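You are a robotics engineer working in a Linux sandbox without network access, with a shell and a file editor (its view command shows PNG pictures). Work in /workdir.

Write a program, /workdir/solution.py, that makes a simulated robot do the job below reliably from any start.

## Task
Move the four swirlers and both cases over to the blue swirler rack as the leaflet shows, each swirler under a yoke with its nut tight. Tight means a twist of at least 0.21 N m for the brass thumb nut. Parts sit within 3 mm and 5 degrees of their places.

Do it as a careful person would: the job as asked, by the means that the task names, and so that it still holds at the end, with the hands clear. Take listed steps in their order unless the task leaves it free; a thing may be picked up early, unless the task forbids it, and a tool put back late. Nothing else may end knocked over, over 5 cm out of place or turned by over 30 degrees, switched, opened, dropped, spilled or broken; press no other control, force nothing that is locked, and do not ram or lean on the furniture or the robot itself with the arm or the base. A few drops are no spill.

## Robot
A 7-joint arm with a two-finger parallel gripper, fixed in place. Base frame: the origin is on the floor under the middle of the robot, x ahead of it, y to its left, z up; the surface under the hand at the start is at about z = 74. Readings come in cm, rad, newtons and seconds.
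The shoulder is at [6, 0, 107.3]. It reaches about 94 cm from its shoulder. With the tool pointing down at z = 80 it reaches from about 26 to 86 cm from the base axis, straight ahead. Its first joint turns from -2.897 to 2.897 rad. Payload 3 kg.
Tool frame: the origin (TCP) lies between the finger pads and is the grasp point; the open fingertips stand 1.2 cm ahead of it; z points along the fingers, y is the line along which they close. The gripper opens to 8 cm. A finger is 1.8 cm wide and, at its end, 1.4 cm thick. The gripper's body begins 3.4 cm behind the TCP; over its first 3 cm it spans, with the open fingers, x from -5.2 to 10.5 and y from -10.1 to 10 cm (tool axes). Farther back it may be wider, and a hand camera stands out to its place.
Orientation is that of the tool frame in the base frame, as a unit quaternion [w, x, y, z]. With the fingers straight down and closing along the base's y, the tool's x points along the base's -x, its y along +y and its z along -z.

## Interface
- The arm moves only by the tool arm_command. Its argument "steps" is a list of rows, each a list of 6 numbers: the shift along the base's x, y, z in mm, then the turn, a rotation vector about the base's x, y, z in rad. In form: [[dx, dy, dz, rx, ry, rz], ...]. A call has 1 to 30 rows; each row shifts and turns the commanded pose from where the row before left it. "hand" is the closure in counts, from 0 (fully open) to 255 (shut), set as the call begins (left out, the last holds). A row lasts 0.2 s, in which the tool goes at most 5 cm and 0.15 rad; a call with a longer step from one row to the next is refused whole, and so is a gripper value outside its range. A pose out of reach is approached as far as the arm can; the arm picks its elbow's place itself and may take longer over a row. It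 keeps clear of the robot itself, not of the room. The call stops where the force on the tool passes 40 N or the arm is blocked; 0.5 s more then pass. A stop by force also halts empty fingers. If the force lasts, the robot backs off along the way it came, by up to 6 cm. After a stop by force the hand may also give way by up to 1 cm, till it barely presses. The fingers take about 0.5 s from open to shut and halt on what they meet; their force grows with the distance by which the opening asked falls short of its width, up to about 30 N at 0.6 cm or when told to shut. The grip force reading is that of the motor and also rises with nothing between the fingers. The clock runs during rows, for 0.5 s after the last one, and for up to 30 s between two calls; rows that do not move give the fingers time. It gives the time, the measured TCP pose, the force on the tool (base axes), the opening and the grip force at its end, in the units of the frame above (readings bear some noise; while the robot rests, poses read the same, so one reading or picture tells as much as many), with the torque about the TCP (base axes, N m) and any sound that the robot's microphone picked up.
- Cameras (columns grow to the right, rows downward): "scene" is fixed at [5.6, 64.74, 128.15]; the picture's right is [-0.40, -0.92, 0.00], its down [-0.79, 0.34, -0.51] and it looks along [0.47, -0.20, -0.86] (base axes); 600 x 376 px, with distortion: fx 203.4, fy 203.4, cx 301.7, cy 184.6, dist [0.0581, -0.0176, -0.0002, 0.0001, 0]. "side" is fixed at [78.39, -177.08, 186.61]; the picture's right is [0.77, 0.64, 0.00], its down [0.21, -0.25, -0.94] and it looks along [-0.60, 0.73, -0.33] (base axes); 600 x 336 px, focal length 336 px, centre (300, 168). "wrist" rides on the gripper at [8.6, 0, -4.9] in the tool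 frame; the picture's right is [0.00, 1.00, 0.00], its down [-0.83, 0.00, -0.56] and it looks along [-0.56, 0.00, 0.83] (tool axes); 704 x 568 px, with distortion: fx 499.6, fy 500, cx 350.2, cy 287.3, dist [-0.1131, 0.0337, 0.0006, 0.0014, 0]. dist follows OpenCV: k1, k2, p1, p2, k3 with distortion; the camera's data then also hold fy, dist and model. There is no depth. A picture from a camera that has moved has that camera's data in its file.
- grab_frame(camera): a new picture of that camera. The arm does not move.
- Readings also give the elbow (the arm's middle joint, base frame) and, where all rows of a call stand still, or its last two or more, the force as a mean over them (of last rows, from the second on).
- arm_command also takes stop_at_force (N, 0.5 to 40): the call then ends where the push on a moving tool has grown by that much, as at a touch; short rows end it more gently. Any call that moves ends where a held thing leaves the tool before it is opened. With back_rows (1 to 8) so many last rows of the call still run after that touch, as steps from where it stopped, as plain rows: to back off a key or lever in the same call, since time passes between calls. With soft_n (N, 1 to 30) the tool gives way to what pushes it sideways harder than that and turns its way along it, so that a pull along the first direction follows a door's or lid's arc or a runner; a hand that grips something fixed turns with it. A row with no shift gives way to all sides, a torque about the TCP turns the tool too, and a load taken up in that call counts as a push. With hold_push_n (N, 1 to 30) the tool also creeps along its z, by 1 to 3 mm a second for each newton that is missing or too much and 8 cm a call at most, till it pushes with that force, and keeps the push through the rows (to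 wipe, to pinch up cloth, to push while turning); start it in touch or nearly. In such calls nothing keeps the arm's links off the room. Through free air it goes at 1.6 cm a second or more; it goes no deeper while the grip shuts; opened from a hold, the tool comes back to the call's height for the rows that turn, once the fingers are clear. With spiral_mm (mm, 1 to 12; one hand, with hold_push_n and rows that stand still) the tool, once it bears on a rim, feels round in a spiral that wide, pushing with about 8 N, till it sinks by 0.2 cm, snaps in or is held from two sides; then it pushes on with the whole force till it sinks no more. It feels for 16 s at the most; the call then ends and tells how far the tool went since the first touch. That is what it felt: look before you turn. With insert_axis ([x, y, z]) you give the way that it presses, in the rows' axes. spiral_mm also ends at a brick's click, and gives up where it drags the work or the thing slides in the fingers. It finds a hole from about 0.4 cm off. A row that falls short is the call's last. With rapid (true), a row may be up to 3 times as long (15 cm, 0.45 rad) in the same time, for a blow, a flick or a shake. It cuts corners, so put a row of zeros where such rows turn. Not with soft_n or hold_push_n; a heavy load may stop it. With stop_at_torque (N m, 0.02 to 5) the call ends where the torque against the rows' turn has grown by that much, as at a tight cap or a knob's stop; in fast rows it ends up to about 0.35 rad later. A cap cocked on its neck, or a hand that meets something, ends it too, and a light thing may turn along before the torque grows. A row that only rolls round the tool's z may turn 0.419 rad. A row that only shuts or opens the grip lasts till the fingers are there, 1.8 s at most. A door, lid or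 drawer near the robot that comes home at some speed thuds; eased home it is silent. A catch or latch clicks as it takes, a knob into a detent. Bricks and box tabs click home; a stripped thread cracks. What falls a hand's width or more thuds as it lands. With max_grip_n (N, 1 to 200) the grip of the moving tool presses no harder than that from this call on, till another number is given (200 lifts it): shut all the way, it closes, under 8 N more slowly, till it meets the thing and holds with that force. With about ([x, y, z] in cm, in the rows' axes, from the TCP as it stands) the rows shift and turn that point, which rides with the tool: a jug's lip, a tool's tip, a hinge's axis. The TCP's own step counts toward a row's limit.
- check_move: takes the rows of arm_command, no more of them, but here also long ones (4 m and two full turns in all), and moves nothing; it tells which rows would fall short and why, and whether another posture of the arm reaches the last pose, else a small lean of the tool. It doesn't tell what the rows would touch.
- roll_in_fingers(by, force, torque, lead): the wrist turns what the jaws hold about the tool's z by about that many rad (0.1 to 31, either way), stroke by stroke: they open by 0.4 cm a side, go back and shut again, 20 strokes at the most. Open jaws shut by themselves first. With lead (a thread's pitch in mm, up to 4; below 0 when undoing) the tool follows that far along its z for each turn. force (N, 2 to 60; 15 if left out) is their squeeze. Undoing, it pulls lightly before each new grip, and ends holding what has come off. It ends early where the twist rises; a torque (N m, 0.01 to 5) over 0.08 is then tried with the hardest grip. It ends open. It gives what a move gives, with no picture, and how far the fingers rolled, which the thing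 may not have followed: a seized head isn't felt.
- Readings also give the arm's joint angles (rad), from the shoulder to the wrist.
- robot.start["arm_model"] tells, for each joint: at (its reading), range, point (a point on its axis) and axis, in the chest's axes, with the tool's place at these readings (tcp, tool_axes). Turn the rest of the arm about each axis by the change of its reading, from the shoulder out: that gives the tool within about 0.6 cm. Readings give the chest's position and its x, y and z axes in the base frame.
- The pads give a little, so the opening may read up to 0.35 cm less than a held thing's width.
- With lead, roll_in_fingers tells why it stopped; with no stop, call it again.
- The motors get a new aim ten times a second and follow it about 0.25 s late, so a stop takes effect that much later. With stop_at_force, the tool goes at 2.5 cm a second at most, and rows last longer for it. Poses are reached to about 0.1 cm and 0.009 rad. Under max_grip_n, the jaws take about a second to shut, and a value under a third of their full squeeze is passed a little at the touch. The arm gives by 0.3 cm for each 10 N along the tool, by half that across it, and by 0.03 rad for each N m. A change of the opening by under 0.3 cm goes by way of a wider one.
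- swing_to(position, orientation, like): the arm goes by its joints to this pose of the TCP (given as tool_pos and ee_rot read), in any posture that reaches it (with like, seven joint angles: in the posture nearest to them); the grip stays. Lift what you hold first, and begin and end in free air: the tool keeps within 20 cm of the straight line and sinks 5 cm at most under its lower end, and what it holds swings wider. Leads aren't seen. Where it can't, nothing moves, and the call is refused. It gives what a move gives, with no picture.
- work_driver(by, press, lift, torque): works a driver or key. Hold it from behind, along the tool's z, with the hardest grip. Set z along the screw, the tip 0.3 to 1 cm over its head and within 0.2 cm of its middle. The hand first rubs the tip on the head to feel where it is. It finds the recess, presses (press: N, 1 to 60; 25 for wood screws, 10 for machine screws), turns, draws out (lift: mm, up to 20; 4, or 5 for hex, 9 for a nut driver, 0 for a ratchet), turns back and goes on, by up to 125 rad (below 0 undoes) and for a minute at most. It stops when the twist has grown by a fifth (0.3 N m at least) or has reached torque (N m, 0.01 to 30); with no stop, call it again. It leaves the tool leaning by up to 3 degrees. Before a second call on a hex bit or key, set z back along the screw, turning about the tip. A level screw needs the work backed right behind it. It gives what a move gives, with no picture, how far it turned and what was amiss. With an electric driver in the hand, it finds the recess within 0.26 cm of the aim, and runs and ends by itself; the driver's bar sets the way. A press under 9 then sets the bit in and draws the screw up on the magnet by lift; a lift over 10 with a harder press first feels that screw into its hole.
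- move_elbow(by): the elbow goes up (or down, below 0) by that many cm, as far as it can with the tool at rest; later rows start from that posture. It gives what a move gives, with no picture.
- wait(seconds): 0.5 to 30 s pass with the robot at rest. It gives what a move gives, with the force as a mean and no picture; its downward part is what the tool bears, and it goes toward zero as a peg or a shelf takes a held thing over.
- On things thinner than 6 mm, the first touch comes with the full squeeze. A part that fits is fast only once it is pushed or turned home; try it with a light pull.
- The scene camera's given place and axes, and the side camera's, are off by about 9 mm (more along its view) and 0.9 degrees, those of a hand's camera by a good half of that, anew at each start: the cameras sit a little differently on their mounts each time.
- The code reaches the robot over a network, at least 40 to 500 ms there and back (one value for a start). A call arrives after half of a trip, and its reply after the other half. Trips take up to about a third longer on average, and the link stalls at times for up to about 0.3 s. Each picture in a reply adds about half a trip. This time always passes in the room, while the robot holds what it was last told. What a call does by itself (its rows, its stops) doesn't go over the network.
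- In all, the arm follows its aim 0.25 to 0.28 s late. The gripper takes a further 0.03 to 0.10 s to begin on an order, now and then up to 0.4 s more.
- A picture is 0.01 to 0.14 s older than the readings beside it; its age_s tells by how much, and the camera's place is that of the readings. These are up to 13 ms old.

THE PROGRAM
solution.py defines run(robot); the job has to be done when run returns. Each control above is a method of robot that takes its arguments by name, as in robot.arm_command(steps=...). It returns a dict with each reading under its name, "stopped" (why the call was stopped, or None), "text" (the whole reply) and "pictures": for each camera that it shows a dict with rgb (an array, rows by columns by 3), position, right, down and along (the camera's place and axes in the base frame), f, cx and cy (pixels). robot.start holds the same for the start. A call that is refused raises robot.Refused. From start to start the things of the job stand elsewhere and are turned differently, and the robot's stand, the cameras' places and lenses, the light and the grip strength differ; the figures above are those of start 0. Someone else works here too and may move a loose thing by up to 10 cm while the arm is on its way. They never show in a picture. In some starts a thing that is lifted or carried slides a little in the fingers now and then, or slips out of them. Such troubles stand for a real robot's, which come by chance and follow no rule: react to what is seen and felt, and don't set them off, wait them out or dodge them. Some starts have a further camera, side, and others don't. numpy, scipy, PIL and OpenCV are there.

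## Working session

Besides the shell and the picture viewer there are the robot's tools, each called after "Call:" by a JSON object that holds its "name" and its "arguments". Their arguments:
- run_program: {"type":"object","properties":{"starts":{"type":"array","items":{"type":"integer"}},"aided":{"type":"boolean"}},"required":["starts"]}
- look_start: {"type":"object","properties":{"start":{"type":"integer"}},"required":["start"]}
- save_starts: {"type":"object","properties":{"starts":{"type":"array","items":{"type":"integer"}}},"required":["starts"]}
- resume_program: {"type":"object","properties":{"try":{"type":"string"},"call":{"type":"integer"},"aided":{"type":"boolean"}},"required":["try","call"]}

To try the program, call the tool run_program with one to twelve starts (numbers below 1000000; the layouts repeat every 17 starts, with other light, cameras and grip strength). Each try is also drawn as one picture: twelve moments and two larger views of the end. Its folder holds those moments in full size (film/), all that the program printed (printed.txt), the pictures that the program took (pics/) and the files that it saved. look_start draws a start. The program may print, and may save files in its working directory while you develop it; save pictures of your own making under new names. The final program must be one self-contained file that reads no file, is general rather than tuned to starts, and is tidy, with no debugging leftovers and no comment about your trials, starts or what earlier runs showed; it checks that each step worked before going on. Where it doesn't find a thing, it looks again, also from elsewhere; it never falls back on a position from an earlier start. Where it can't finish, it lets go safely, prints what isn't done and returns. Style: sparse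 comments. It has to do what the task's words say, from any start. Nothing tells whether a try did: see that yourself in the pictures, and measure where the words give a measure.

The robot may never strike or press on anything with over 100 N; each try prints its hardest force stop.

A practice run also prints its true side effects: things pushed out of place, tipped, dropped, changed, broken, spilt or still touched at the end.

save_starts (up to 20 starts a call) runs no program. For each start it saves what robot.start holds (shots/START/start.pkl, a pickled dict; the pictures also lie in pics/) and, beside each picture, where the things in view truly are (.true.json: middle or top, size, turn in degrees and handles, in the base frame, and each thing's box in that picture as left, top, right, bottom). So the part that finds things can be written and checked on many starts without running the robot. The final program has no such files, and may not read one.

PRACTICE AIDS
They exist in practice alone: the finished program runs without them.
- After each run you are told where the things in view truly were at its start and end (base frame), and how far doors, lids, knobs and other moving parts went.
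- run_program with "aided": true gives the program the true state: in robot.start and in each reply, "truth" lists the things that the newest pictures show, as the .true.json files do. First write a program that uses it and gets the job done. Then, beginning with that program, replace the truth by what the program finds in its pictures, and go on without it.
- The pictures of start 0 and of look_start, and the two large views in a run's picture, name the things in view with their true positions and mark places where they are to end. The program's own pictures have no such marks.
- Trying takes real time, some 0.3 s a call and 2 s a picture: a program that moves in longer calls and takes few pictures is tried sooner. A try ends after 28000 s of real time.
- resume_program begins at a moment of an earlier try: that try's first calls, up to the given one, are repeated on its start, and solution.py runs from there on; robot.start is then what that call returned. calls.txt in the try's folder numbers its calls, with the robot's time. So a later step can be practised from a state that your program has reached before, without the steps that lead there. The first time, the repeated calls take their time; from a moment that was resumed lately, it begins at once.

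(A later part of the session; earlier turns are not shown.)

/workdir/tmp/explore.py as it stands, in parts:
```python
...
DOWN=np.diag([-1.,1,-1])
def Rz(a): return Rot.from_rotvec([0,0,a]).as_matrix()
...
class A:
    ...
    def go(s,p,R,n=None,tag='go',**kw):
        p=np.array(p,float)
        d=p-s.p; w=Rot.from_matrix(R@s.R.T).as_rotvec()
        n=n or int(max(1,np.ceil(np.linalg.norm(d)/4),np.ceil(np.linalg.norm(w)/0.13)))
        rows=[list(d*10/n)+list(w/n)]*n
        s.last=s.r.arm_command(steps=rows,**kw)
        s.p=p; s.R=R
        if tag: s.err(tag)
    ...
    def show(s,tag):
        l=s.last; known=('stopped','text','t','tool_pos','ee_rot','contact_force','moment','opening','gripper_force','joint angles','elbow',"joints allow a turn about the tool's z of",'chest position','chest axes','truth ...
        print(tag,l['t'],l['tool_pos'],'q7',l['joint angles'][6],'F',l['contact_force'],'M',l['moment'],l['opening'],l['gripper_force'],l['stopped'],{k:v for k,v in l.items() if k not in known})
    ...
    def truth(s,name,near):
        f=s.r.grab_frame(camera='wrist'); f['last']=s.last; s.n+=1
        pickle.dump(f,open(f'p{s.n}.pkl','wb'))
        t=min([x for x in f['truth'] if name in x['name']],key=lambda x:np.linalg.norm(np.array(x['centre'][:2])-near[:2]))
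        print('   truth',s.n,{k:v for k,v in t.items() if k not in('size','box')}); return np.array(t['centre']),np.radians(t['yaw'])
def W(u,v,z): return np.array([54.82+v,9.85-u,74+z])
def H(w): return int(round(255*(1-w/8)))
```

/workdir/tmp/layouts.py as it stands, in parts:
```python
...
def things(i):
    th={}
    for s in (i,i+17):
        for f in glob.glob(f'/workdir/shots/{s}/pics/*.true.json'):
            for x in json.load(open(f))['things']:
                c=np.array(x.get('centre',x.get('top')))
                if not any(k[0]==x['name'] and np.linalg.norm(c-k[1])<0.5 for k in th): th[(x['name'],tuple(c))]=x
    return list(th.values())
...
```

Call:
{"name": "resume_program", "arguments": {"try": "007_start16", "call": 67, "aided": true}}

```text
start 16: the program ran to its end; ended at 204 s after 78 calls; force stops 0; side effects: sr nut0 is still touched; picture: runs/008_start16/film.png
truly, at the start (base frame, cm): small swirler middle [41.7, 36.4, 77.1], turned -114.0 degrees; neck yoke middle [74.4, 48.2, 74.5], turned 147.0 degrees; small swirler middle [47.1, 44.5, 77.1], turned -137.0 degrees; neck yoke middle [42.1, 15.8, 74.5], turned -2.0 degrees; small swirler middle [55.1, 38.2, 77.1], turned -81.0 degrees; neck yoke middle [41.6, 1.8, 74.5], turned 2.0 degrees; small swirler middle [38.1, 45.8, 77.1], turned 107.0 degrees; neck yoke middle [41.1, -16.0, 74.5], turned -2.0 degrees; pin case middle [51.4, -28.2, 75.9], turned 157.0 degrees; target case middle [60.0, -25.4, 75.9], turned -76.0 degrees; brass thumb nut middle [53.2, -17.6, 74.8], turned 71.0 degrees; brass thumb nut middle [63.8, -16.7, 74.8], turned -8.0 degrees; brass thumb nut middle [71.6, -21.2, 74.8], turned 156.0 degrees; brass thumb nut middle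 [35.5, -5.0, 74.8], turned 84.0 degrees; blue swirler rack middle [54.8, 9.8, 77.4], turned -90.0 degrees; leaflet middle [74.7, 9.8, 91.3], turned -90.0 degrees
truly, at the end (base frame, cm): small swirler middle [41.7, 36.4, 77.1], turned -114.0 degrees; neck yoke middle [74.4, 48.2, 74.5], turned 147.0 degrees; small swirler middle [47.1, 44.5, 77.1], turned -137.0 degrees; neck yoke middle [42.1, 15.8, 74.5], turned -2.0 degrees; small swirler middle [47.9, 36.0, 77.1], turned -66.0 degrees; neck yoke middle [54.7, 13.3, 79.0], turned -90.0 degrees; small swirler middle [38.1, 45.8, 77.1], turned 107.0 degrees; neck yoke middle [41.1, -16.0, 74.5], turned -2.0 degrees; pin case middle [51.4, -28.2, 75.9], turned 157.0 degrees; target case middle [60.0, -25.4, 75.9], turned -76.0 degrees; brass thumb nut middle [60.0, 13.3, 80.3], turned 7.0 degrees; brass thumb nut middle [63.8, -16.7, 74.8], turned -8.0 degrees; brass thumb nut middle [71.6, -21.2, 74.8], turned 156.0 degrees; brass thumb nut middle [35.5, -5.0, 74.8], turned 84.0 degrees; blue swirler rack middle [54.8, 9.8, 77.4], turned -90.0 degrees; leaflet middle [74.7, 9.8, 91.3], turned -90.0 degrees
mean force': [1.39, -3.95, 0.18]}
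t2 186.8 [59.94, 13.24, 80.74] q7 -0.29 F [3.6, -2.3, 0.4] M [-0.01, -0.04, 0.23] 2.69 38.9 None {'mean force': [3.87, -2.02, -0.06]}
   truth 6 {'name': 'brass thumb nut', 'centre': [60.0, 13.3, 80.3], 'yaw': 15.0, 'tilt': 0, 'foot_top_z': [79.5, 81.1]}
t3 188.2 [59.91, 13.23, 80.75] q7 -0.232 F [1.3, -0.2, 0.1] M [0.11, 0.19, 0.08] 2.68 39.9 None {'mean force': [0.9, -0.88, -0.25]}
t4 189.4 [59.93, 13.24, 80.75] q7 -0.183 F [-2.6, 1.9, -0.3] M [-0.01, 0.01, 0.06] 2.71 39.4 None {'mean force': [-1.92, 1.52, -0.17]}
t5 190.6 [59.96, 13.26, 80.75] q7 -0.136 F [-2.2, 3.0, -1.1] M [0.06, 0.13, 0.19] 2.68 38.9 None {'mean force': [-2.03, 2.87, 0.25]}
   truth 7 {'name': 'brass thumb nut', 'centre': [60.0, 13.3, 80.3], 'yaw': 14.0, 'tilt': 0, 'foot_top_z': [79.5, 81.1]}
t6 191.9 [59.95, 13.26, 80.76] q7 -0.084 F [-3.6, 1.3, -0.9] M [0.06, 0.08, 0.28] 2.68 38.7 None {'mean force': [-2.9, 1.59, 0.13]}
t7 193.2 [59.97, 13.27, 80.76] q7 -0.031 F [0.0, 0.2, 0.4] M [0.2, 0.03, 0.28] 2.68 39.1 None {'mean force': [-0.47, 0.56, 0.14]}
t8 194.4 [59.97, 13.27, 80.76] q7 0.023 F [-0.4, -0.5, 0.7] M [0.22, 0.02, 0.26] 2.71 38.3 None {'mean force': [0.31, -0.06, -0.23]}
   truth 8 {'name': 'brass thumb nut', 'centre': [60.0, 13.3, 80.3], 'yaw': 8.0, 'tilt': 0, 'foot_top_z': [79.5, 81.1]}
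t9 196.5 [59.95, 13.26, 80.77] q7 0.079 F [0.1, 0.3, -1.1] M [0.11, 0.0, 0.03] 2.72 38.7 None {'mean force': [-0.01, -0.01, -0.19]}
t10 197.7 [60.01, 13.24, 80.78] q7 0.129 F [-1.3, 2.9, -0.5] M [0.1, 0.0, 0.11] 2.72 38.6 None {'mean force': [-1.35, 1.66, -0.2]}
t11 198.9 [60.01, 13.24, 80.8] q7 0.185 F [1.4, 0.4, -0.2] M [0.18, 0.04, 0.14] 2.72 39.3 None {'mean force': [0.12, 0.61, -0.08]}
   truth 9 {'name': 'brass thumb nut', 'centre': [60.0, 13.3, 80.3], 'yaw': 7.0, 'tilt': 0, 'foot_top_z': [79.5, 81.1]}
t12 200.3 [60.01, 13.24, 80.81] q7 0.234 F [0.0, 1.3, -0.6] M [-0.06, -0.03, 0.17] 2.71 38.8 None {'mean force': [-0.5, -0.07, -0.19]}
t13 201.5 [59.98, 13.24, 80.83] q7 0.29 F [-0.6, -0.2, -2.6] M [-0.1, -0.04, 0.13] 2.7 39.4 None {'mean force': [0.57, -0.28, -2.61]}
t14 202.8 [60.02, 13.25, 80.84] q7 0.339 F [-0.5, -1.9, -2.2] M [-0.09, -0.06, 0.2] 2.69 39.1 None {'mean force': [-0.79, -2.28, -2.74]}
   truth 10 {'name': 'brass thumb nut', 'centre': [60.0, 13.3, 80.3], 'yaw': 7.0, 'tilt': 0, 'foot_top_z': [79.5, 81.1]}
t15 204.1 [60.05, 13.24, 80.85] q7 0.387 F [0.8, -1.1, -0.8] M [0.17, -0.02, 0.28] 2.69 39.0 None {'mean force': [0.0, -1.37, -0.81]}
```

```bash
cd /workdir; grep -v '^     ' runs/008_start16/printed.txt | head -38 | cut -c1-190
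```

```text
go 86.8 [59.95, 13.2, 80.94] q7 -0.459 F [-0.4, 0.2, -0.1] M [0.0, -0.03, 0.01] 3.57 0.1 None {}
s0 88.7 [59.97, 13.24, 80.91] q7 0.929 F [1.6, 1.8, -0.4] M [0.01, 0.01, 0.04] 2.66 38.4 None {}
   truth 1 {'name': 'brass thumb nut', 'centre': [60.0, 13.2, 81.0], 'yaw': -62.0, 'tilt': 0, 'foot_top_z': [80.2, 81.8]}
s1 92.5 [60.01, 13.18, 81.08] q7 0.929 F [-1.8, 1.1, 4.6] M [-0.01, 0.04, 0.04] 2.69 39.2 None {}
s2 96.5 [59.89, 13.33, 81.02] q7 0.944 F [-3.8, 2.5, 0.9] M [0.01, -0.01, -0.01] 2.71 39.3 None {}
s3 100.6 [59.9, 13.31, 80.95] q7 0.941 F [-0.2, 4.5, 0.9] M [-0.02, 0.04, 0.03] 2.71 39.2 None {}
s4 104.7 [59.98, 13.22, 80.94] q7 0.948 F [1.9, -1.0, 0.5] M [-0.01, 0.04, 0.0] 2.73 39.0 None {}
s5 108.5 [59.96, 13.23, 80.9] q7 0.941 F [0.5, 0.7, -0.2] M [0.01, -0.05, 0.02] 2.72 39.2 None {}
s6 111.9 [59.92, 13.32, 80.96] q7 0.955 F [-3.4, 2.2, 0.2] M [-0.03, 0.0, -0.01] 2.71 38.5 None {}
   truth 2 {'name': 'brass thumb nut', 'centre': [60.0, 13.2, 80.8], 'yaw': 105.0, 'tilt': 0, 'foot_top_z': [80.0, 81.6]}
s7 116.1 [59.94, 13.26, 80.94] q7 0.951 F [0.9, 3.3, 0.3] M [-0.02, 0.06, -0.02] 2.7 38.8 None {}
s8 119.8 [59.87, 13.31, 81.06] q7 0.953 F [-1.6, 3.9, 2.3] M [0.01, 0.03, 0.06] 2.66 38.4 None {}
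s9 123.8 [59.88, 13.33, 80.92] q7 0.953 F [-1.7, 1.2, 0.6] M [0.01, -0.04, 0.0] 2.74 39.1 None {}
s10 127.5 [59.98, 13.21, 81.02] q7 0.951 F [1.5, 1.3, 2.3] M [-0.04, 0.08, -0.01] 2.7 39.4 None {}
s11 131.2 [59.91, 13.31, 80.96] q7 0.955 F [-1.6, 4.1, 1.2] M [-0.04, -0.01, -0.01] 2.7 38.9 None {}
s12 135.3 [59.97, 13.26, 80.96] q7 0.953 F [2.2, 1.9, 0.7] M [-0.03, 0.04, 0.02] 2.7 39.4 None {}
   truth 3 {'name': 'brass thumb nut', 'centre': [60.0, 13.2, 80.6], 'yaw': -87.0, 'tilt': 0, 'foot_top_z': [79.8, 81.4]}
s13 139.2 [59.92, 13.29, 80.94] q7 0.958 F [-0.8, 3.3, 0.1] M [-0.01, -0.02, 0.03] 2.72 39.1 None {}
s14 142.6 [59.92, 13.32, 80.99] q7 0.956 F [-2.2, 3.5, 1.6] M [0.01, 0.01, 0.02] 2.73 38.9 None {}
s15 146.2 [59.92, 13.32, 80.93] q7 0.958 F [-0.1, 4.2, 0.3] M [0.0, -0.01, -0.04] 2.74 39.1 None {}
s16 150.3 [59.96, 13.27, 80.97] q7 0.96 F [0.3, 0.7, 0.2] M [0.0, -0.01, -0.02] 2.74 38.9 None {}
s17 153.9 [59.94, 13.29, 81.0] q7 0.956 F [0.4, 1.8, -0.7] M [0.04, 0.07, -0.01] 2.72 39.1 None {}
s18 157.6 [59.98, 13.25, 81.05] q7 0.958 F [1.0, 3.1, 2.6] M [-0.04, 0.06, -0.05] 2.7 39.4 None {}
   truth 4 {'name': 'brass thumb nut', 'centre': [60.0, 13.3, 80.4], 'yaw': 81.0, 'tilt': 0, 'foot_top_z': [79.6, 81.2]}
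s19 161.6 [59.95, 13.27, 80.95] q7 0.963 F [0.9, 3.3, 0.1] M [0.02, 0.02, 0.03] 2.69 39.0 None {}
s20 165.0 [59.93, 13.31, 80.95] q7 0.956 F [1.0, 3.1, 1.9] M [-0.04, 0.05, 0.0] 2.7 39.2 None {}
s21 168.6 [59.97, 13.25, 80.9] q7 0.963 F [1.1, 2.5, 0.3] M [0.0, 0.03, 0.04] 2.7 38.9 None {}
s22 172.3 [59.93, 13.33, 80.92] q7 0.962 F [1.7, 3.4, -0.3] M [-0.02, -0.02, 0.0] 2.71 38.9 None {}
s23 175.9 [59.98, 13.24, 81.12] q7 0.375 F [0.1, -0.6, 0.4] M [0.09, -0.03, 0.07] 2.7 38.7 stopped in row 5: the torque grew by the amount asked; the commanded pose is now the measured one {
   truth 5 {'name': 'brass thumb nut', 'centre': [60.0, 13.2, 80.3], 'yaw': 23.0, 'tilt': 0, 'foot_top_z': [79.5, 81.1]}
wait 177.7 [59.98, 13.24, 81.12] q7 0.375 F [-0.5, 0.0, 1.4] M [-0.02, 0.04, 0.05] 2.7 39.1 None {'mean force': [0.3, 0.16, 1.21]}
go 178.7 [59.97, 13.24, 81.11] q7 0.375 F [0.5, 0.2, 0.3] M [-0.01, 0.03, 0.02] 3.58 0.0 None {'mean force': [0.39, 0.16, 0.07]}
go 181.7 [59.89, 13.25, 80.76] q7 -0.443 F [-0.4, 0.0, -0.7] M [0.02, -0.02, 0.0] 3.58 0.1 None {}
go 183.1 [59.93, 13.21, 80.76] q7 -0.442 F [0.7, -1.9, -0.2] M [-0.02, -0.01, 0.0] 2.68 38.6 None {'mean force': [1.18, -0.8, 0.11]}
t0 184.4 [59.93, 13.21, 80.76] q7 -0.393 F [-1.0, -2.8, 1.7] M [0.0, -0.03, 0.11] 2.68 39.6 None {'mean force': [-1.36, -2.39, 1.13]}
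t1 185.6 [59.92, 13.22, 80.76] q7 -0.339 F [1.8, -3.9, 1.7] M [0.07, 0.09, 0.19] 2.68 38.7 None {'mean force': [1.39, -3.95, 0.18]}
t2 186.8 [59.94, 13.24, 80.74] q7 -0.29 F [3.6, -2.3, 0.4] M [-0.01, -0.04, 0.23] 2.69 38.9 None {'mean force': [3.87, -2.02, -0.06]}
   truth 6 {'name': 'brass thumb nut', 'centre': [60.0, 13.3, 80.3], 'yaw': 15.0, 'tilt': 0, 'foot_top_z': [79.5, 81.1]}
```

```bash
cd /workdir; grep -n wait runs/008_start16/calls.txt; head -3 runs/008_start16/calls.txt
cp tmp/explore.py solution.py; cat >> solution.py <<'EOF'
def run(robot):
    a=A(robot); A.err=lambda s,t:None
    Z=[0]*6
    def regrip(z,yaw,**k):
        a.go(a.p,a.R,hand=H(3.6)); a.go(W(-3.4,5.2,z),Rz(yaw)@DOWN,n=14); a.go(a.p,a.R,hand=255,**k)
    def loosen():
        a.go(a.p,a.R,hand=H(3.6)); a.go(a.p,a.R,hand=255,max_grip_n=200)
        a.go(a.p,Rz(.6)@a.R,n=2); a.truth('nut',a.p)
    for z,n,g in [(6.75,14,200),(6.95,14,200),(7.15,14,200),(7.35,14,200),(6.95,14,22),(6.95,3,22),(6.95,3,200)]:
        regrip(z,.6,max_grip_n=g); a.go(a.p,Rz(-.6)@DOWN,n=n); a.show(f'tight {z} {n} {g}'); a.truth('nut',a.p)
        loosen()
    regrip(6.95,.8)
    a.last=robot.roll_in_fingers(by=1.4,lead=1.25,torque=0.35); a.show('roll'); a.truth('nut',a.p)
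EOF
```

```text
121:121 177.7 s wait
1 3.2 s arm_command
2 3.3 s grab_frame
3 4.2 s arm_command
```

Call:
{"name": "resume_program", "arguments": {"try": "008_start16", "call": 121, "aided": true}}

```text
start 16: the program ran to its end; ended at 275 s after 68 calls; force stops 0; side effects: none; picture: runs/009_start16/film.png
truly, at the start (base frame, cm): small swirler middle [41.7, 36.4, 77.1], turned -114.0 degrees; neck yoke middle [74.4, 48.2, 74.5], turned 147.0 degrees; small swirler middle [47.1, 44.5, 77.1], turned -137.0 degrees; neck yoke middle [42.1, 15.8, 74.5], turned -2.0 degrees; small swirler middle [55.1, 38.2, 77.1], turned -81.0 degrees; neck yoke middle [41.6, 1.8, 74.5], turned 2.0 degrees; small swirler middle [38.1, 45.8, 77.1], turned 107.0 degrees; neck yoke middle [41.1, -16.0, 74.5], turned -2.0 degrees; pin case middle [51.4, -28.2, 75.9], turned 157.0 degrees; target case middle [60.0, -25.4, 75.9], turned -76.0 degrees; brass thumb nut middle [53.2, -17.6, 74.8], turned 71.0 degrees; brass thumb nut middle [63.8, -16.7, 74.8], turned -8.0 degrees; brass thumb nut middle [71.6, -21.2, 74.8], turned 156.0 degrees; brass thumb nut middle [35.5, -5.0, 74.8], turned 84.0 degrees; blue swirler rack middle [54.8, 9.8, 77.4], turned -90.0 degrees; leaflet middle [74.7, 9.8, 91.3], turned -90.0 degrees
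truly, at the end (base frame, cm): small swirler middle [41.7, 36.4, 77.1], turned -114.0 degrees; neck yoke middle [74.4, 48.2, 74.5], turned 147.0 degrees; small swirler middle [47.1, 44.5, 77.1], turned -137.0 degrees; neck yoke middle [42.1, 15.8, 74.5], turned -2.0 degrees; small swirler middle [47.9, 36.0, 77.1], turned -66.0 degrees; neck yoke middle [54.8, 13.2, 79.0], turned -90.0 degrees; small swirler middle [38.1, 45.8, 77.1], turned 107.0 degrees; neck yoke middle [41.1, -16.0, 74.5], turned -2.0 degrees; pin case middle [51.4, -28.2, 75.9], turned 157.0 degrees; target case middle [60.0, -25.4, 75.9], turned -76.0 degrees; brass thumb nut middle [60.0, 13.3, 80.3], turned 15.0 degrees; brass thumb nut middle [63.8, -16.7, 74.8], turned -8.0 degrees; brass thumb nut middle [71.6, -21.2, 74.8], turned 156.0 degrees; brass thumb nut middle [35.5, -5.0, 74.8], turned 84.0 degrees; blue swirler rack middle [54.8, 9.9, 77.4], turned -90.0 degrees; leaflet middle [74.7, 9.8, 91.3], turned -90.0 degrees
': [60.0, 13.3, 80.3], 'yaw': 32.0, 'tilt': 0, 'foot_top_z': [79.5, 81.1]}
tight 6.95 14 200 198.9 [60.0, 13.26, 80.8] q7 0.773 F [-1.3, 1.7, 2.9] M [-0.06, 0.04, 0.36] 2.73 38.8 None {}
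   truth 3 {'name': 'brass thumb nut', 'centre': [60.0, 13.2, 80.3], 'yaw': 7.0, 'tilt': 0, 'foot_top_z': [79.5, 81.1]}
   truth 4 {'name': 'brass thumb nut', 'centre': [60.0, 13.3, 80.3], 'yaw': 33.0, 'tilt': 0, 'foot_top_z': [79.5, 81.1]}
tight 7.15 14 200 211.2 [60.03, 13.22, 80.92] q7 0.771 F [0.1, 0.9, -0.7] M [0.11, -0.12, 0.24] 2.73 39.2 None {}
   truth 5 {'name': 'brass thumb nut', 'centre': [60.0, 13.3, 80.3], 'yaw': 7.0, 'tilt': 0, 'foot_top_z': [79.5, 81.1]}
   truth 6 {'name': 'brass thumb nut', 'centre': [60.0, 13.3, 80.3], 'yaw': 33.0, 'tilt': 0, 'foot_top_z': [79.5, 81.1]}
tight 7.35 14 200 223.7 [59.99, 13.28, 81.09] q7 0.768 F [1.8, 4.6, -2.6] M [0.0, 0.02, 0.37] 2.74 39.1 None {}
   truth 7 {'name': 'brass thumb nut', 'centre': [60.0, 13.3, 80.3], 'yaw': 7.0, 'tilt': 0, 'foot_top_z': [79.5, 81.1]}
   truth 8 {'name': 'brass thumb nut', 'centre': [60.0, 13.2, 80.3], 'yaw': 32.0, 'tilt': 0, 'foot_top_z': [79.5, 81.1]}
tight 6.95 14 22 236.1 [59.97, 13.25, 80.62] q7 0.773 F [0.5, -0.7, -0.3] M [-0.03, -0.01, 0.11] 2.75 23.7 None {}
   truth 9 {'name': 'brass thumb nut', 'centre': [60.0, 13.2, 80.3], 'yaw': 14.0, 'tilt': 0, 'foot_top_z': [79.5, 81.1]}
   truth 10 {'name': 'brass thumb nut', 'centre': [60.0, 13.2, 80.3], 'yaw': 48.0, 'tilt': 0, 'foot_top_z': [79.5, 81.1]}
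tight 6.95 3 22 246.3 [60.01, 13.25, 80.68] q7 0.771 F [-0.3, 1.0, 0.3] M [-0.02, 0.01, 0.08] 2.78 21.2 None {}
   truth 11 {'name': 'brass thumb nut', 'centre': [60.0, 13.2, 80.3], 'yaw': 14.0, 'tilt': 0, 'foot_top_z': [79.5, 81.1]}
   truth 12 {'name': 'brass thumb nut', 'centre': [60.0, 13.2, 80.3], 'yaw': 48.0, 'tilt': 0, 'foot_top_z': [79.5, 81.1]}
tight 6.95 3 200 256.3 [60.01, 13.23, 80.62] q7 0.768 F [0.2, 0.2, -1.0] M [-0.14, -0.08, 0.4] 2.71 39.2 None {}
   truth 13 {'name': 'brass thumb nut', 'centre': [60.0, 13.2, 80.3], 'yaw': 4.0, 'tilt': 0, 'foot_top_z': [79.5, 81.1]}
   truth 14 {'name': 'brass thumb nut', 'centre': [60.0, 13.2, 80.3], 'yaw': 32.0, 'tilt': 0, 'foot_top_z': [79.5, 81.1]}
roll 274.8 [59.98, 13.27, 80.7] q7 0.777 F [-0.2, -0.7, 0.6] M [0.05, -0.01, -0.02] 4.27 0.0 None {'mean force': [0.04, 0.06, 0.13], 'fingers rolled': 1.396, 'strokes': 2}
   truth 15 {'name': 'brass thumb nut', 'centre': [60.0, 13.3, 80.3], 'yaw': 15.0, 'tilt': 0, 'foot_top_z': [79.5, 81.1]}
```

```bash
cd /workdir; cat runs/009_start16/printed.txt | cut -c1-200 | sed "s/'name': 'brass thumb nut', //"
```

```text
tight 6.75 14 200 186.6 [59.97, 13.28, 80.61] q7 0.773 F [0.9, 0.7, 0.2] M [-0.02, 0.05, 0.35] 2.71 38.5 None {}
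   truth 1 {'centre': [60.0, 13.3, 80.3], 'yaw': 7.0, 'tilt': 0, 'foot_top_z': [79.5, 81.1]}
   truth 2 {'centre': [60.0, 13.3, 80.3], 'yaw': 32.0, 'tilt': 0, 'foot_top_z': [79.5, 81.1]}
tight 6.95 14 200 198.9 [60.0, 13.26, 80.8] q7 0.773 F [-1.3, 1.7, 2.9] M [-0.06, 0.04, 0.36] 2.73 38.8 None {}
   truth 3 {'centre': [60.0, 13.2, 80.3], 'yaw': 7.0, 'tilt': 0, 'foot_top_z': [79.5, 81.1]}
   truth 4 {'centre': [60.0, 13.3, 80.3], 'yaw': 33.0, 'tilt': 0, 'foot_top_z': [79.5, 81.1]}
tight 7.15 14 200 211.2 [60.03, 13.22, 80.92] q7 0.771 F [0.1, 0.9, -0.7] M [0.11, -0.12, 0.24] 2.73 39.2 None {}
   truth 5 {'centre': [60.0, 13.3, 80.3], 'yaw': 7.0, 'tilt': 0, 'foot_top_z': [79.5, 81.1]}
   truth 6 {'centre': [60.0, 13.3, 80.3], 'yaw': 33.0, 'tilt': 0, 'foot_top_z': [79.5, 81.1]}
tight 7.35 14 200 223.7 [59.99, 13.28, 81.09] q7 0.768 F [1.8, 4.6, -2.6] M [0.0, 0.02, 0.37] 2.74 39.1 None {}
   truth 7 {'centre': [60.0, 13.3, 80.3], 'yaw': 7.0, 'tilt': 0, 'foot_top_z': [79.5, 81.1]}
   truth 8 {'centre': [60.0, 13.2, 80.3], 'yaw': 32.0, 'tilt': 0, 'foot_top_z': [79.5, 81.1]}
tight 6.95 14 22 236.1 [59.97, 13.25, 80.62] q7 0.773 F [0.5, -0.7, -0.3] M [-0.03, -0.01, 0.11] 2.75 23.7 None {}
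   truth 9 {'centre': [60.0, 13.2, 80.3], 'yaw': 14.0, 'tilt': 0, 'foot_top_z': [79.5, 81.1]}
   truth 10 {'centre': [60.0, 13.2, 80.3], 'yaw': 48.0, 'tilt': 0, 'foot_top_z': [79.5, 81.1]}
tight 6.95 3 22 246.3 [60.01, 13.25, 80.68] q7 0.771 F [-0.3, 1.0, 0.3] M [-0.02, 0.01, 0.08] 2.78 21.2 None {}
   truth 11 {'centre': [60.0, 13.2, 80.3], 'yaw': 14.0, 'tilt': 0, 'foot_top_z': [79.5, 81.1]}
   truth 12 {'centre': [60.0, 13.2, 80.3], 'yaw': 48.0, 'tilt': 0, 'foot_top_z': [79.5, 81.1]}
tight 6.95 3 200 256.3 [60.01, 13.23, 80.62] q7 0.768 F [0.2, 0.2, -1.0] M [-0.14, -0.08, 0.4] 2.71 39.2 None {}
   truth 13 {'centre': [60.0, 13.2, 80.3], 'yaw': 4.0, 'tilt': 0, 'foot_top_z': [79.5, 81.1]}
   truth 14 {'centre': [60.0, 13.2, 80.3], 'yaw': 32.0, 'tilt': 0, 'foot_top_z': [79.5, 81.1]}
roll 274.8 [59.98, 13.27, 80.7] q7 0.777 F [-0.2, -0.7, 0.6] M [0.05, -0.01, -0.02] 4.27 0.0 None {'mean force': [0.04, 0.06, 0.13], 'fingers rolled': 1.396, 'strokes': 2}
   truth 15 {'centre': [60.0, 13.3, 80.3], 'yaw': 15.0, 'tilt': 0, 'foot_top_z': [79.5, 81.1]}
```

```bash
cd /workdir; mkdir -p src; cat > src/a_base.py <<'EOF'
"""Loads the swirler rack: swirlers, yokes, nuts, cases. Lengths are in cm, poses are 4x4 matrices."""
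import itertools
from functools import cached_property

import cv2
import numpy as np
from scipy.optimize import least_squares
from scipy.spatial.transform import Rotation

TABLE_Z = 74.0
SHOULDER = np.array([6.0, 0.0, 107.3])
CAMERA = np.array([8.6, 0.0, -4.9])
STILL = [0.0] * 6

# The rack's frame lies on the table: x runs from the red pocket to the white one, y to the studs.
SEATS = (10.2, 3.4, -3.4, -10.2)
POCKETS = {"pin case": -17.2, "target case": 17.2}
POST_Y, PLATE_Z, POST_Z, YOKE_Z, THREAD_Z, STUD_Z = 5.2, 1.5, 4.5, 5.5, 6.2, 6.9
DOTS = np.array([[x, side * POST_Y + 0.3 * (-1) ** i, 2.75] for side in (-1, 1)
                 for i, x in enumerate((-12.4, -7.6, -6.0, -0.8, 1.0, 6.8, 12.4))])


class Trouble(Exception):
    """A step did not work."""


# ---------------------------------------------------------------- geometry

def pose(at=(0, 0, 0), turn=(0, 0, 0)):
    T = np.eye(4)
    T[:3, :3] = Rotation.from_rotvec(np.array(turn, float)).as_matrix()
    T[:3, 3] = at
    return T


def level(x=0.0, y=0.0, z=0.0, yaw=0.0):
    return pose((x, y, z), (0, 0, yaw))


DOWN = pose(turn=(0, np.pi, 0))
inv = np.linalg.inv
norm = np.linalg.norm


def apply(T, points):
    return np.asarray(points, float) @ T[:3, :3].T + T[:3, 3]


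def nudged(T, shift=(0, 0, 0), turn=(0, 0, 0)):
    """T shifted, and turned about its own origin, in the base's axes."""
    N = pose(turn=turn) @ T
    N[:3, 3] = T[:3, 3] + shift
    return N


def turn_between(A, B):
    return Rotation.from_matrix(B[:3, :3] @ A[:3, :3].T).as_rotvec()


def apart(A, B):
    return norm(A[:2, 3] - B[:2, 3])


def wrap(angle, period=2 * np.pi):
    return (angle + period / 2) % period - period / 2


def yaw_of(T):
    return np.arctan2(T[1, 0] - T[0, 1], T[0, 0] + T[1, 1])


def tilt_of(T):
    return np.arccos(np.clip(T[2, 2], -1, 1))


def bearing(point):
    return np.arctan2(point[1] - SHOULDER[1], point[0] - SHOULDER[0])


def span(low, high, step):
    return np.linspace(low, high, int(np.ceil((high - low) / step - 1e-6)) + 1)


def lattice(*axes):
    return np.stack(np.meshgrid(*axes, indexing="ij"), -1).reshape(-1, len(axes)).astype(float)


def corners(xs, ys, zs):
    return lattice(xs, ys, zs)


# ---------------------------------------------------------------- pictures

def sample(image, uv):
    flat = np.asarray(uv, np.float32).reshape(-1, 2)
    rows = np.resize(flat, (len(flat) // 1024 + 1, 1024, 2))
    out = cv2.remap(image, rows, None, cv2.INTER_LINEAR, borderMode=cv2.BORDER_CONSTANT)
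    return out.reshape(-1, *image.shape[2:])[:len(flat)].reshape(*np.shape(uv)[:-1], *image.shape[2:])


class Shot:
    """A picture with its camera; mount corrects the camera's given place."""

    def __init__(self, data, mount=np.eye(4), tool=None, opening=8.0):
        self.rgb = np.asarray(data["rgb"], np.float32)
        self.given = pose(data["position"])
        axes = np.array([data["right"], data["down"], data["along"]], float).T
        self.given[:3, :3] = Rotation.from_matrix(axes).as_matrix()
        self.T = self.given @ mount
        self.focal = np.array([data["f"], data.get("fy", data["f"])], float)
        self.centre = np.array([data["cx"], data["cy"]], float)
        self.dist = np.array(data.get("dist", np.zeros(5)), float)
        self.tool, self.opening = tool, opening

    def project(self, points, T=None):
        T = self.T if T is None else T
        q = (np.asarray(points) - T[:3, 3]) @ T[:3, :3]
        depth = np.maximum(q[..., 2], 0.5)
        x, y = q[..., 0] / depth, q[..., 1] / depth
        k1, k2, p1, p2, k3 = self.dist
        r = np.minimum(x * x + y * y, 3.0)
        gain = 1 + r * (k1 + r * (k2 + r * k3)) + 2 * (p1 * y + p2 * x)
        return np.stack([x * gain + p2 * r, y * gain + p1 * r], -1) * self.focal + self.centre

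    def on_plane(self, uv, z):
        flat = (np.reshape(uv, (-1, 1, 2)) - self.centre) / self.focal
        flat = cv2.undistortPoints(flat, np.eye(3), self.dist).reshape(-1, 2)
        rays = np.c_[flat, np.ones(len(flat))] @ self.T[:3, :3].T
        return self.T[:3, 3] + rays * (z - self.T[2, 3]) / np.minimum(rays[:, 2:], -0.05)

    def outline(self, points):
        mask = np.zeros(self.rgb.shape[:2], np.uint8)
        uv = np.clip(self.project(points), -5000, 5000).astype(np.int32)
        return cv2.fillConvexPoly(mask, cv2.convexHull(uv), 1)

    @cached_property
    def blue(self):
        red, green, blue = cv2.split(cv2.GaussianBlur(self.rgb, (0, 0), 0.7))
        return np.clip(((blue - np.maximum(red, green)) / (blue + 10) - 0.2) / 0.25, 0, 1)

    @cached_property
    def dots(self):
        """Middles of the small light spots that have blue all round them."""
        red = cv2.GaussianBlur(self.rgb[..., 0], (0, 0), 0.7)
        ground = cv2.morphologyEx(red, cv2.MORPH_OPEN, np.ones((27, 27), np.uint8))
        _, labels, stats, _ = cv2.connectedComponentsWithStats((red > 1.4 * ground + 28).astype(np.uint8))
        found = []
        for i, (x, y, w, h, area) in enumerate(stats):
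            inside = 5 <= x <= red.shape[1] - w - 5 and 5 <= y <= red.shape[0] - h - 5
            if not (inside and 8 <= area <= 700 and area > 0.55 * w * h and max(w, h) < 2.3 * min(w, h)):
                continue
            box = np.s_[y - 5:y + h + 5, x - 5:x + w + 5]
            away = cv2.distanceTransform((labels[box] != i).astype(np.uint8), cv2.DIST_L2, 3)
            rim = (away > 2.5) & (away < 4.5)
            if np.mean(self.blue[box][rim] > 0.15) > 0.95:
                weight = np.clip(red[box] - np.median(red[box][rim]) - 5, 0, None) * (away <= 2.5) + 1e-9
                rows, columns = np.mgrid[box]
                found.append([np.average(columns, weights=weight), np.average(rows, weights=weight)])
        return np.reshape(found, (-1, 2))


# ---------------------------------------------------------------- the rack

def rack_guesses(shot):
    """(score, place) for the blue patches of the rack's size within reach."""
    axis = np.arange(-100.0, 101.0)
    cells = lattice(axis, axis, [TABLE_Z + 2])
    plan = sample(shot.blue, shot.project(cells)).reshape(len(axis), -1)
    x, y = np.mgrid[-26:27, -26:27]
    score = np.zeros_like(plan)
    for yaw in np.arange(0, np.pi, np.pi / 24):
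        c, s = np.cos(yaw), np.sin(yaw)
        out = np.maximum(abs(c * x + s * y) - 20.5, abs(c * y - s * x) - 6.4)
        body, around = out < 0, (out > 1) & (out < 5)
        score = np.maximum(score, cv2.filter2D(plan, -1, body / body.sum() - 2 * around / around.sum()))
    score = score.ravel() * (norm(cells[:, :2] - SHOULDER[:2], axis=1) < 85)
    guesses = []
    while score.max() > 0.12 and len(guesses) < 2:
        place = cells[score.argmax()]
        guesses.append((score.max(), place))
        score[norm(cells - place, axis=1) < 25] = 0
    return guesses


def pair_dots(shot, rack, within):
    """Those of the rack's dots that the shot shows near their places, with their pixels."""
    if not len(shot.dots):
        return DOTS[:0], shot.dots
    seen = shot.on_plane(shot.dots, rack[2, 3] + DOTS[0, 2])
    gaps = norm(apply(rack, DOTS)[:, None] - seen, axis=2)
    near = gaps.min(1) < within
    return DOTS[near], shot.dots[gaps.argmin(1)[near]]


def lay_over(model, seen, z):
    """The level pose that best takes the model's points to the seen ones."""
    a, b = model[:, :2] @ [1, 1j], seen[:, :2] @ [1, 1j]
    yaw = np.angle(np.vdot(a - a.mean(), b - b.mean()))
    at = b.mean() - a.mean() * np.exp(1j * yaw)
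    return level(at.real, at.imag, z, yaw)


def fit_rack(shot, rack, steps):
    """The rack's pose from its dots, paired ever more closely, and the number of them."""
    for within in steps:
        model, uv = pair_dots(shot, rack, within)
        if len(model) < 3:
            return rack, 0
        rack = lay_over(model, shot.on_plane(uv, rack[2, 3] + DOTS[0, 2]), rack[2, 3])
    return rack, len(model)


def match_rack(shot, z, within):
    """The rack's pose from its pattern of dots, wherever it is in the shot, or None."""
    if len(shot.dots) < 8:
        return None
    seen = shot.on_plane(shot.dots, z + DOTS[0, 2])
    lengths = norm(seen[:, None] - seen, axis=2)
    tries = []
    for pair in itertools.combinations(DOTS, 2):
        length = norm(pair[0] - pair[1])
        for ends in np.argwhere(abs(lengths - length) < within) if 10 < length < 16 else ():
            rack = lay_over(np.array(pair), seen[ends], z)
            gaps = norm(apply(rack, DOTS)[:, None] - seen, axis=2).min(1)
            if apply(inv(rack), SHOULDER)[1] < 0:
                tries.append((np.minimum(gaps, 1.5 * within).sum(), rack))
    if not tries:
        return None
    rack, count = fit_rack(shot, min(tries, key=lambda t: t[0])[1], (1.5 * within, within))
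    return rack if count >= 8 else None


def calibrate(shots, rack):
    """The hand camera's error on its mount and the rack's pose, from the dots in several views."""
    x = np.r_[np.zeros(6), rack[:3, 3], yaw_of(rack)]
    pairs = []
    for shot in shots:
        own = match_rack(shot, rack[2, 3], 0.6)
        if own is not None and apart(own, rack) < 3:
            pairs.append((shot, *pair_dots(shot, own, 0.6)))

    def misses(x):
        mount, T = pose(x[:3], x[3:6]), level(*x[6:])
        pixels = [(s.project(apply(T, model), s.given @ mount) - uv).ravel() for s, model, uv in pairs]
        return np.concatenate([x[:3] * 0.2, x[3:6] * 10] + pixels)

    for within in (0.3, 0.12, 0.12):
        x = least_squares(misses, x, loss="soft_l1", f_scale=0.4, x_scale="jac").x
        mount, rack = pose(x[:3], x[3:6]), level(*x[6:])
        for shot in shots:
            shot.T = shot.given @ mount
        pairs = [(shot, *pair_dots(shot, rack, within)) for shot in shots]
    if sum(len(uv) >= 6 for _, _, uv in pairs) < 4 or np.median(abs(misses(x))) > 0.7:
        raise Trouble("the hand camera could not be calibrated on the rack")
    return mount, rack
EOF
cat > tmp/t1.py <<'EOF'
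import sys,pickle,time; sys.path.insert(0,'src'); sys.path.insert(0,'tmp')
from a_base import *
from layouts import things
np.set_printoptions(precision=4,suppress=True,linewidth=200)
fs=[pickle.load(open(f'runs/005_start16/cal{n}.pkl','rb'))['pictures']['wrist'] for n in range(15)]
for sub in (range(15),[0,2,4,7,10],[0,1,5,6,9,10],[13,2,5,8,14,10]):
    t=time.time(); m,r=calibrate([Shot(fs[i]) for i in sub],level(54,10,74,-1.55))
    print(m[:3,3],turn_between(np.eye(4),m),r[:3,3],yaw_of(r),time.time()-t)
for i in range(34):
    s=pickle.load(open(f'shots/{i}/start.pkl','rb'))
    r=[x['centre'] for x in things(i%17) if 'rack' in x['name']] or [[35.4,42.1,0]]
    o=[]
    for c,p in s['pictures'].items():
        o+=[(round(float(sc),2),c[:2],round(float(norm(pl[:2]-r[0][:2])))) for sc,pl in rack_guesses(Shot(p))]
    sh=Shot(s['pictures']['wrist']); m=match_rack(sh,74,0.6)
    print(i,sorted(o)[::-1][:4],len(sh.dots),None if m is None else (m[:2,3]-r[0][:2]).round(1))
EOF
python3 tmp/t1.py
```

```text
[-0.0381  0.274  -0.7442] [ 0.0039  0.0009 -0.0008] [54.8226  9.8504 74.0108] -1.5681668899441703 1.1007800102233887
[ 0.0307  0.2813 -0.742 ] [ 0.0041 -0.0023  0.0017] [54.8233  9.8348 74.0118] -1.5714213427922414 0.31075334548950195
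[-0.0874  0.2785 -0.7544] [ 0.0043  0.0028 -0.0026] [54.8     9.8566 74.0149] -1.5659315196404058 0.4485466480255127
[-0.0463  0.2593 -0.7568] [ 0.0031  0.001  -0.0004] [54.8246  9.8464 74.026 ] -1.5686706463642832 0.38295459747314453
0 [(0.78, 'sc', 3), (0.72, 'si', 2), (0.16, 'sc', 23)] 0 None
1 [(0.85, 'sc', 2), (0.71, 'si', 5), (0.56, 'wr', 0), (0.2, 'si', 21)] 9 [0.4 0.5]
2 [(0.58, 'sc', 2), (0.43, 'si', 1), (0.2, 'wr', 20), (0.14, 'sc', 24)] 1 None
3 [(0.8, 'si', 1), (0.61, 'sc', 1), (0.43, 'wr', 10), (0.14, 'si', 25)] 4 None
4 [(0.7, 'sc', 3), (0.67, 'wr', 3), (0.62, 'si', 2), (0.15, 'si', 28)] 11 [-1.9 -1.1]
5 [(0.74, 'sc', 2), (0.72, 'si', 4), (0.5, 'wr', 4), (0.14, 'si', 28)] 13 [ 0.  -0.3]
6 [(0.73, 'sc', 1), (0.63, 'si', 3), (0.17, 'si', 23), (0.14, 'sc', 26)] 0 None
7 [(0.68, 'si', 1), (0.61, 'sc', 3), (0.42, 'wr', 1), (0.16, 'sc', 121)] 5 None
8 [(0.67, 'sc', 1), (0.53, 'si', 3), (0.35, 'wr', 6), (0.13, 'si', 28)] 5 None
9 [(0.7, 'sc', 2), (0.67, 'si', 1), (0.15, 'si', 27), (0.14, 'sc', 26)] 0 None
10 [(0.82, 'sc', 3), (0.61, 'si', 1), (0.25, 'wr', 17), (0.18, 'si', 27)] 2 None
11 [(0.78, 'wr', 1), (0.73, 'si', 1), (0.73, 'sc', 2), (0.16, 'si', 25)] 11 [ 0.8 -0.4]
12 [(0.79, 'sc', 3), (0.73, 'wr', 2), (0.64, 'si', 2), (0.14, 'sc', 27)] 12 [-0.8  0.2]
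13 [(0.82, 'sc', 2), (0.66, 'si', 6), (0.37, 'wr', 18), (0.18, 'sc', 23)] 4 None
14 [(0.87, 'sc', 1), (0.67, 'si', 1), (0.43, 'wr', 10), (0.18, 'sc', 24)] 6 None
15 [(0.71, 'sc', 1), (0.65, 'wr', 5), (0.65, 'si', 3), (0.18, 'si', 23)] 18 [0.5 0.6]
16 [(0.74, 'sc', 2), (0.62, 'wr', 7), (0.62, 'si', 1), (0.16, 'si', 26)] 15 [ 0.  -0.3]
17 [(0.69, 'si', 2), (0.67, 'wr', 1), (0.51, 'sc', 2), (0.13, 'wr', 25)] 9 [ 0.5 -0. ]
18 [(0.76, 'sc', 2), (0.69, 'si', 5), (0.34, 'wr', 17), (0.15, 'sc', 26)] 5 None
19 [(0.79, 'sc', 0), (0.66, 'si', 2), (0.46, 'wr', 1), (0.16, 'sc', 26)] 6 None
20 [(0.7, 'sc', 2), (0.69, 'si', 4), (0.37, 'wr', 14), (0.15, 'si', 22)] 6 None
21 [(0.76, 'sc', 2), (0.55, 'si', 3), (0.29, 'wr', 1), (0.28, 'wr', 26)] 2 None
22 [(0.79, 'wr', 1), (0.71, 'si', 5), (0.6, 'sc', 1), (0.15, 'wr', 25)] 13 [-0.1 -0.6]
23 [(0.7, 'sc', 2), (0.63, 'si', 5), (0.6, 'wr', 2), (0.15, 'sc', 24)] 10 [-1.   1.1]
24 [(0.71, 'si', 3), (0.67, 'sc', 2), (0.55, 'wr', 2), (0.13, 'sc', 24)] 12 None
25 [(0.72, 'wr', 0), (0.7, 'si', 1), (0.45, 'sc', 0), (0.13, 'si', 25)] 13 [-0.8 -0.2]
26 [(0.76, 'sc', 1), (0.74, 'wr', 1), (0.57, 'si', 7), (0.14, 'wr', 25)] 10 [0.3 0.4]
27 [(0.76, 'si', 3), (0.72, 'sc', 1), (0.37, 'wr', 4), (0.15, 'si', 22)] 8 None
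28 [(0.78, 'sc', 2), (0.73, 'si', 1), (0.25, 'wr', 16), (0.16, 'si', 27)] 1 None
29 [(0.57, 'sc', 1), (0.47, 'si', 5), (0.37, 'wr', 6), (0.14, 'si', 30)] 9 [ 0.3 -0.5]
30 [(0.75, 'wr', 0), (0.73, 'si', 3), (0.71, 'sc', 3), (0.2, 'sc', 22)] 11 [0.  0.1]
31 [(0.75, 'sc', 1), (0.69, 'si', 6), (0.34, 'wr', 16), (0.16, 'si', 31)] 6 None
32 [(0.77, 'si', 2), (0.71, 'sc', 1), (0.53, 'wr', 0), (0.15, 'wr', 25)] 9 [-0.2 -0.7]
33 [(0.87, 'sc', 1), (0.77, 'si', 3), (0.63, 'wr', 1), (0.19, 'si', 24)] 10 [-0.3 -0.8]
```

```bash
cd /workdir; python3 - <<'EOF'
s=open('src/a_base.py').read()
i=s.index('def calibrate')
s=s[:i]+'''def calibrate(shots, rack):
    """The hand camera's error on its mount and the rack's pose, from the dots in several views."""
    owns = [match_rack(shot, rack[2, 3], 0.6) for shot in shots]
    pairs = [pair_dots(shot, own, 0.6) if own is not None and apart(own, rack) < 3 else pair_dots(shot, rack, 0)
             for shot, own in zip(shots, owns)]

    def misses(x):
        mount, T, jitter = pose(x[:3], x[3:6]), level(*x[6:10]), x[10:].reshape(-1, 2, 3)
        pixels = [shot.project(apply(T, model), shot.given @ mount @ pose(0.01 * shift, 0.0003 * turn)) - uv
                  for shot, (model, uv), (shift, turn) in zip(shots, pairs, jitter)]
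        return np.r_[x[:3] / 0.5, x[3:6] / 0.01, x[10:], np.concatenate(pixels).ravel() / 0.1]

    x = np.r_[np.zeros(6), rack[:3, 3], yaw_of(rack), np.zeros(6 * len(shots))]
    for within in (0.3, 0.1, 0.1):
        x = least_squares(misses, x, loss="soft_l1", f_scale=3, x_scale="jac", max_nfev=25).x
        mount, rack = pose(x[:3], x[3:6]), level(*x[6:10])
        for shot in shots:
            shot.T = shot.given @ mount
        pairs = [pair_dots(shot, rack, within) for shot in shots]
    if sum(len(uv) >= 6 for _, uv in pairs) < 5 or np.median(abs(misses(x))) > 3:
        raise Trouble("the hand camera could not be calibrated on the rack")
    return mount, rack
'''
open('src/a_base.py','w').write(s)
EOF
python3 tmp/t1.py | head -4
cat > src/d_arm.py <<'EOF'


# ---------------------------------------------------------------- the arm

def tool_pose(at, yaw, lean=(0, 0)):
    """Fingers down and the hand camera looking toward yaw, then leant about the hand's own x and y."""
    return level(*at, yaw) @ pose(turn=(*lean, 0)) @ DOWN


def to_polar(T):
    """Radius, bearing, height, roll and lean of a tool pose; the roll is within the wrist's range."""
    upright = T @ DOWN
    yaw, around = yaw_of(upright), bearing(T[:3, 3])
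    lean = Rotation.from_matrix((level(yaw=-yaw) @ upright)[:3, :3]).as_rotvec()
    return np.array([norm(T[:2, 3] - SHOULDER[:2]), around, T[2, 3], wrap(yaw - around - 0.78) + 0.78, *lean[:2]])


def from_polar(radius, around, z, roll, *lean):
    return tool_pose((SHOULDER[0] + radius * np.cos(around), radius * np.sin(around), z), around + roll, lean)


def between(A, B, shares, arc=False):
    a, b = to_polar(A), to_polar(B)
    poses = [from_polar(*(a + share * (b - a))) for share in shares]
    for T, share in zip(() if arc else poses, shares):
        T[:3, 3] = A[:3, 3] + share * (B[:3, 3] - A[:3, 3])
    return poses


def rows_through(poses):
    return [np.r_[10 * (B[:3, 3] - A[:3, 3]), turn_between(A, B)].round(5).tolist()
            for A, B in zip(poses, poses[1:])]


def closure(width):
    return int(np.clip(round(255 * (1 - width / 8)), 0, 255))


class Arm:
    """Moves the tool and keeps track of its commanded pose, the aim."""

    def __init__(self, robot):
        self.robot, self.reading = robot, robot.start
        self.aim = self.tool

    @property
    def tool(self):
        w, x, y, z = self.reading["ee_rot"]
        return pose(self.reading["tool_pos"], Rotation.from_quat([x, y, z, w]).as_rotvec())

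    @property
    def opening(self):
        return self.reading["opening"]

    def follow(self, poses, **options):
        """Runs one row for each pose; returns why it was stopped, or None."""
        for i in range(0, len(poses), 30):
            way = [self.aim] + poses[i:i + 30]
            self.reading = self.robot.arm_command(steps=rows_through(way), **options)
            self.aim, stopped = way[-1], self.reading["stopped"]
            if stopped:
                self.aim = self.tool
                if "row's line" in stopped:
                    line = [T for A, B in zip(way, way[1:]) for T in between(A, B, span(0, 1, 0.05))]
                    self.aim = min(line, key=lambda T: norm(T[:3, 3] - self.reading["tool_pos"]))
                return stopped
        return None

    def move(self, *goals, speed=22.0, arc=False, **options):
        """Goes through the goals, easing in and out of each."""
        poses = [self.aim]
        for goal in goals:
            fine = np.array(rows_through(between(poses[-1], goal, span(0, 1, 0.1), arc)))
            rows = max(norm(fine[:, :3], axis=1).max() / (0.2 * speed), norm(fine[:, 3:], axis=1).max() / 0.014)
            steps = [0.5] + [1.0] * int(np.ceil(max(rows - 1.2, 0))) + [0.55, 0.15]
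            poses += between(poses[-1], goal, np.cumsum(steps) / sum(steps), arc)
        return self.follow(poses[1:], **options)

    def creep(self, goal, step=0.2, **options):
        rows = max(2, int(np.ceil(norm(goal[:3, 3] - self.aim[:3, 3]) / step)),
                   int(np.ceil(norm(turn_between(self.aim, goal)) / 0.05)))
        return self.follow(between(self.aim, goal, np.arange(1, rows + 1) / rows), **options)

    def grip(self, width):
        self.follow([self.aim], hand=closure(width))

    def reaches(self, *goals):
        poses = [self.aim]
        for goal in goals:
            poses += between(poses[-1], goal, span(0, 1, 1 / min(4, 30 // len(goals)))[1:])
        try:
            return "fall short" not in self.robot.check_move(steps=rows_through(poses))["text"]
        except self.robot.Refused:
            return False
EOF
cat src/a_base.py src/d_arm.py > solution.py; cat >> solution.py <<'EOF'

import pickle
def run(robot):
    arm=Arm(robot); log=[]
    def snap(tag,mount=np.eye(4)):
        f=robot.grab_frame(camera='wrist')
        log.append(dict(tag=tag,pic=f['pictures']['wrist'],truth=f.get('truth'),tool=arm.tool,opening=arm.opening))
        return Shot(f['pictures']['wrist'],mount,arm.tool,arm.opening)
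    def go(*g,**k):
        s=arm.move(*g,**k)
        if s: print('STOP',s)
    g=sorted([x for p in robot.start['pictures'].values() for x in rack_guesses(Shot(p))],key=lambda x:-x[0])
    place=g[0][1]
    go(from_polar(np.clip(norm(place[:2]-SHOULDER[:2])-7,32,52),bearing(place),102,0,0,0),arc=True)
    shots=[snap('first')]; rack=match_rack(shots[0],TABLE_Z,0.6)
    for x,yaw,pitch,d in [(9,0,-.25,21),(6,0.9,0,22),(-3,.6,.5,24),(3,-.3,.5,24),(-6,-.9,.1,22),(-9,0,-.25,21)]:
        T=tool_pose((0,0,0),yaw_of(rack)+yaw,(0,pitch))
        T[:3,3]=apply(rack,(x*0.7,0,2.75))-apply(T,CAMERA+d*np.array([-.5,0,.866]))
        go(T); shots.append(snap('cal'))
    try:
        mount,rack=calibrate(shots,rack)
        print(mount[:3,3].round(3),turn_between(np.eye(4),mount).round(4),rack[:3,3].round(3),np.degrees(yaw_of(rack)).round(2),[len(pair_dots(s,rack,.1)[0]) for s in shots])
        for u,v in [(-33,4),(-33,-15),(0,-15),(33,-15),(33,4)]:
            p=to_polar(tool_pose(apply(rack,(u,v,30)),yaw_of(rack))); p[0]=min(p[0],73)
            go(from_polar(*p)); snap('survey',mount)
        for l in log: l.update(mount=mount,rack=rack)
    finally:
        pickle.dump(log,open('log.pkl','wb'))
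EOF
```

```text
[-0.0379  0.2827 -0.7444] [0.0041 0.0007 0.0009] [54.8243  9.8493 74.0124] -1.5699024579132297 2.3452091217041016
[-0.0401  0.2828 -0.7401] [0.0042 0.0003 0.0013] [54.8224  9.8377 74.0113] -1.5704640808020296 0.49289488792419434
[-0.0445  0.2836 -0.7573] [0.0041 0.001  0.0005] [54.8099  9.855  74.0235] -1.5695629484458369 0.878685712814331
[-0.0459  0.2824 -0.7552] [0.004  0.0007 0.0008] [54.824   9.8426 74.0224] -1.5699062327174138 0.6088662147521973
```

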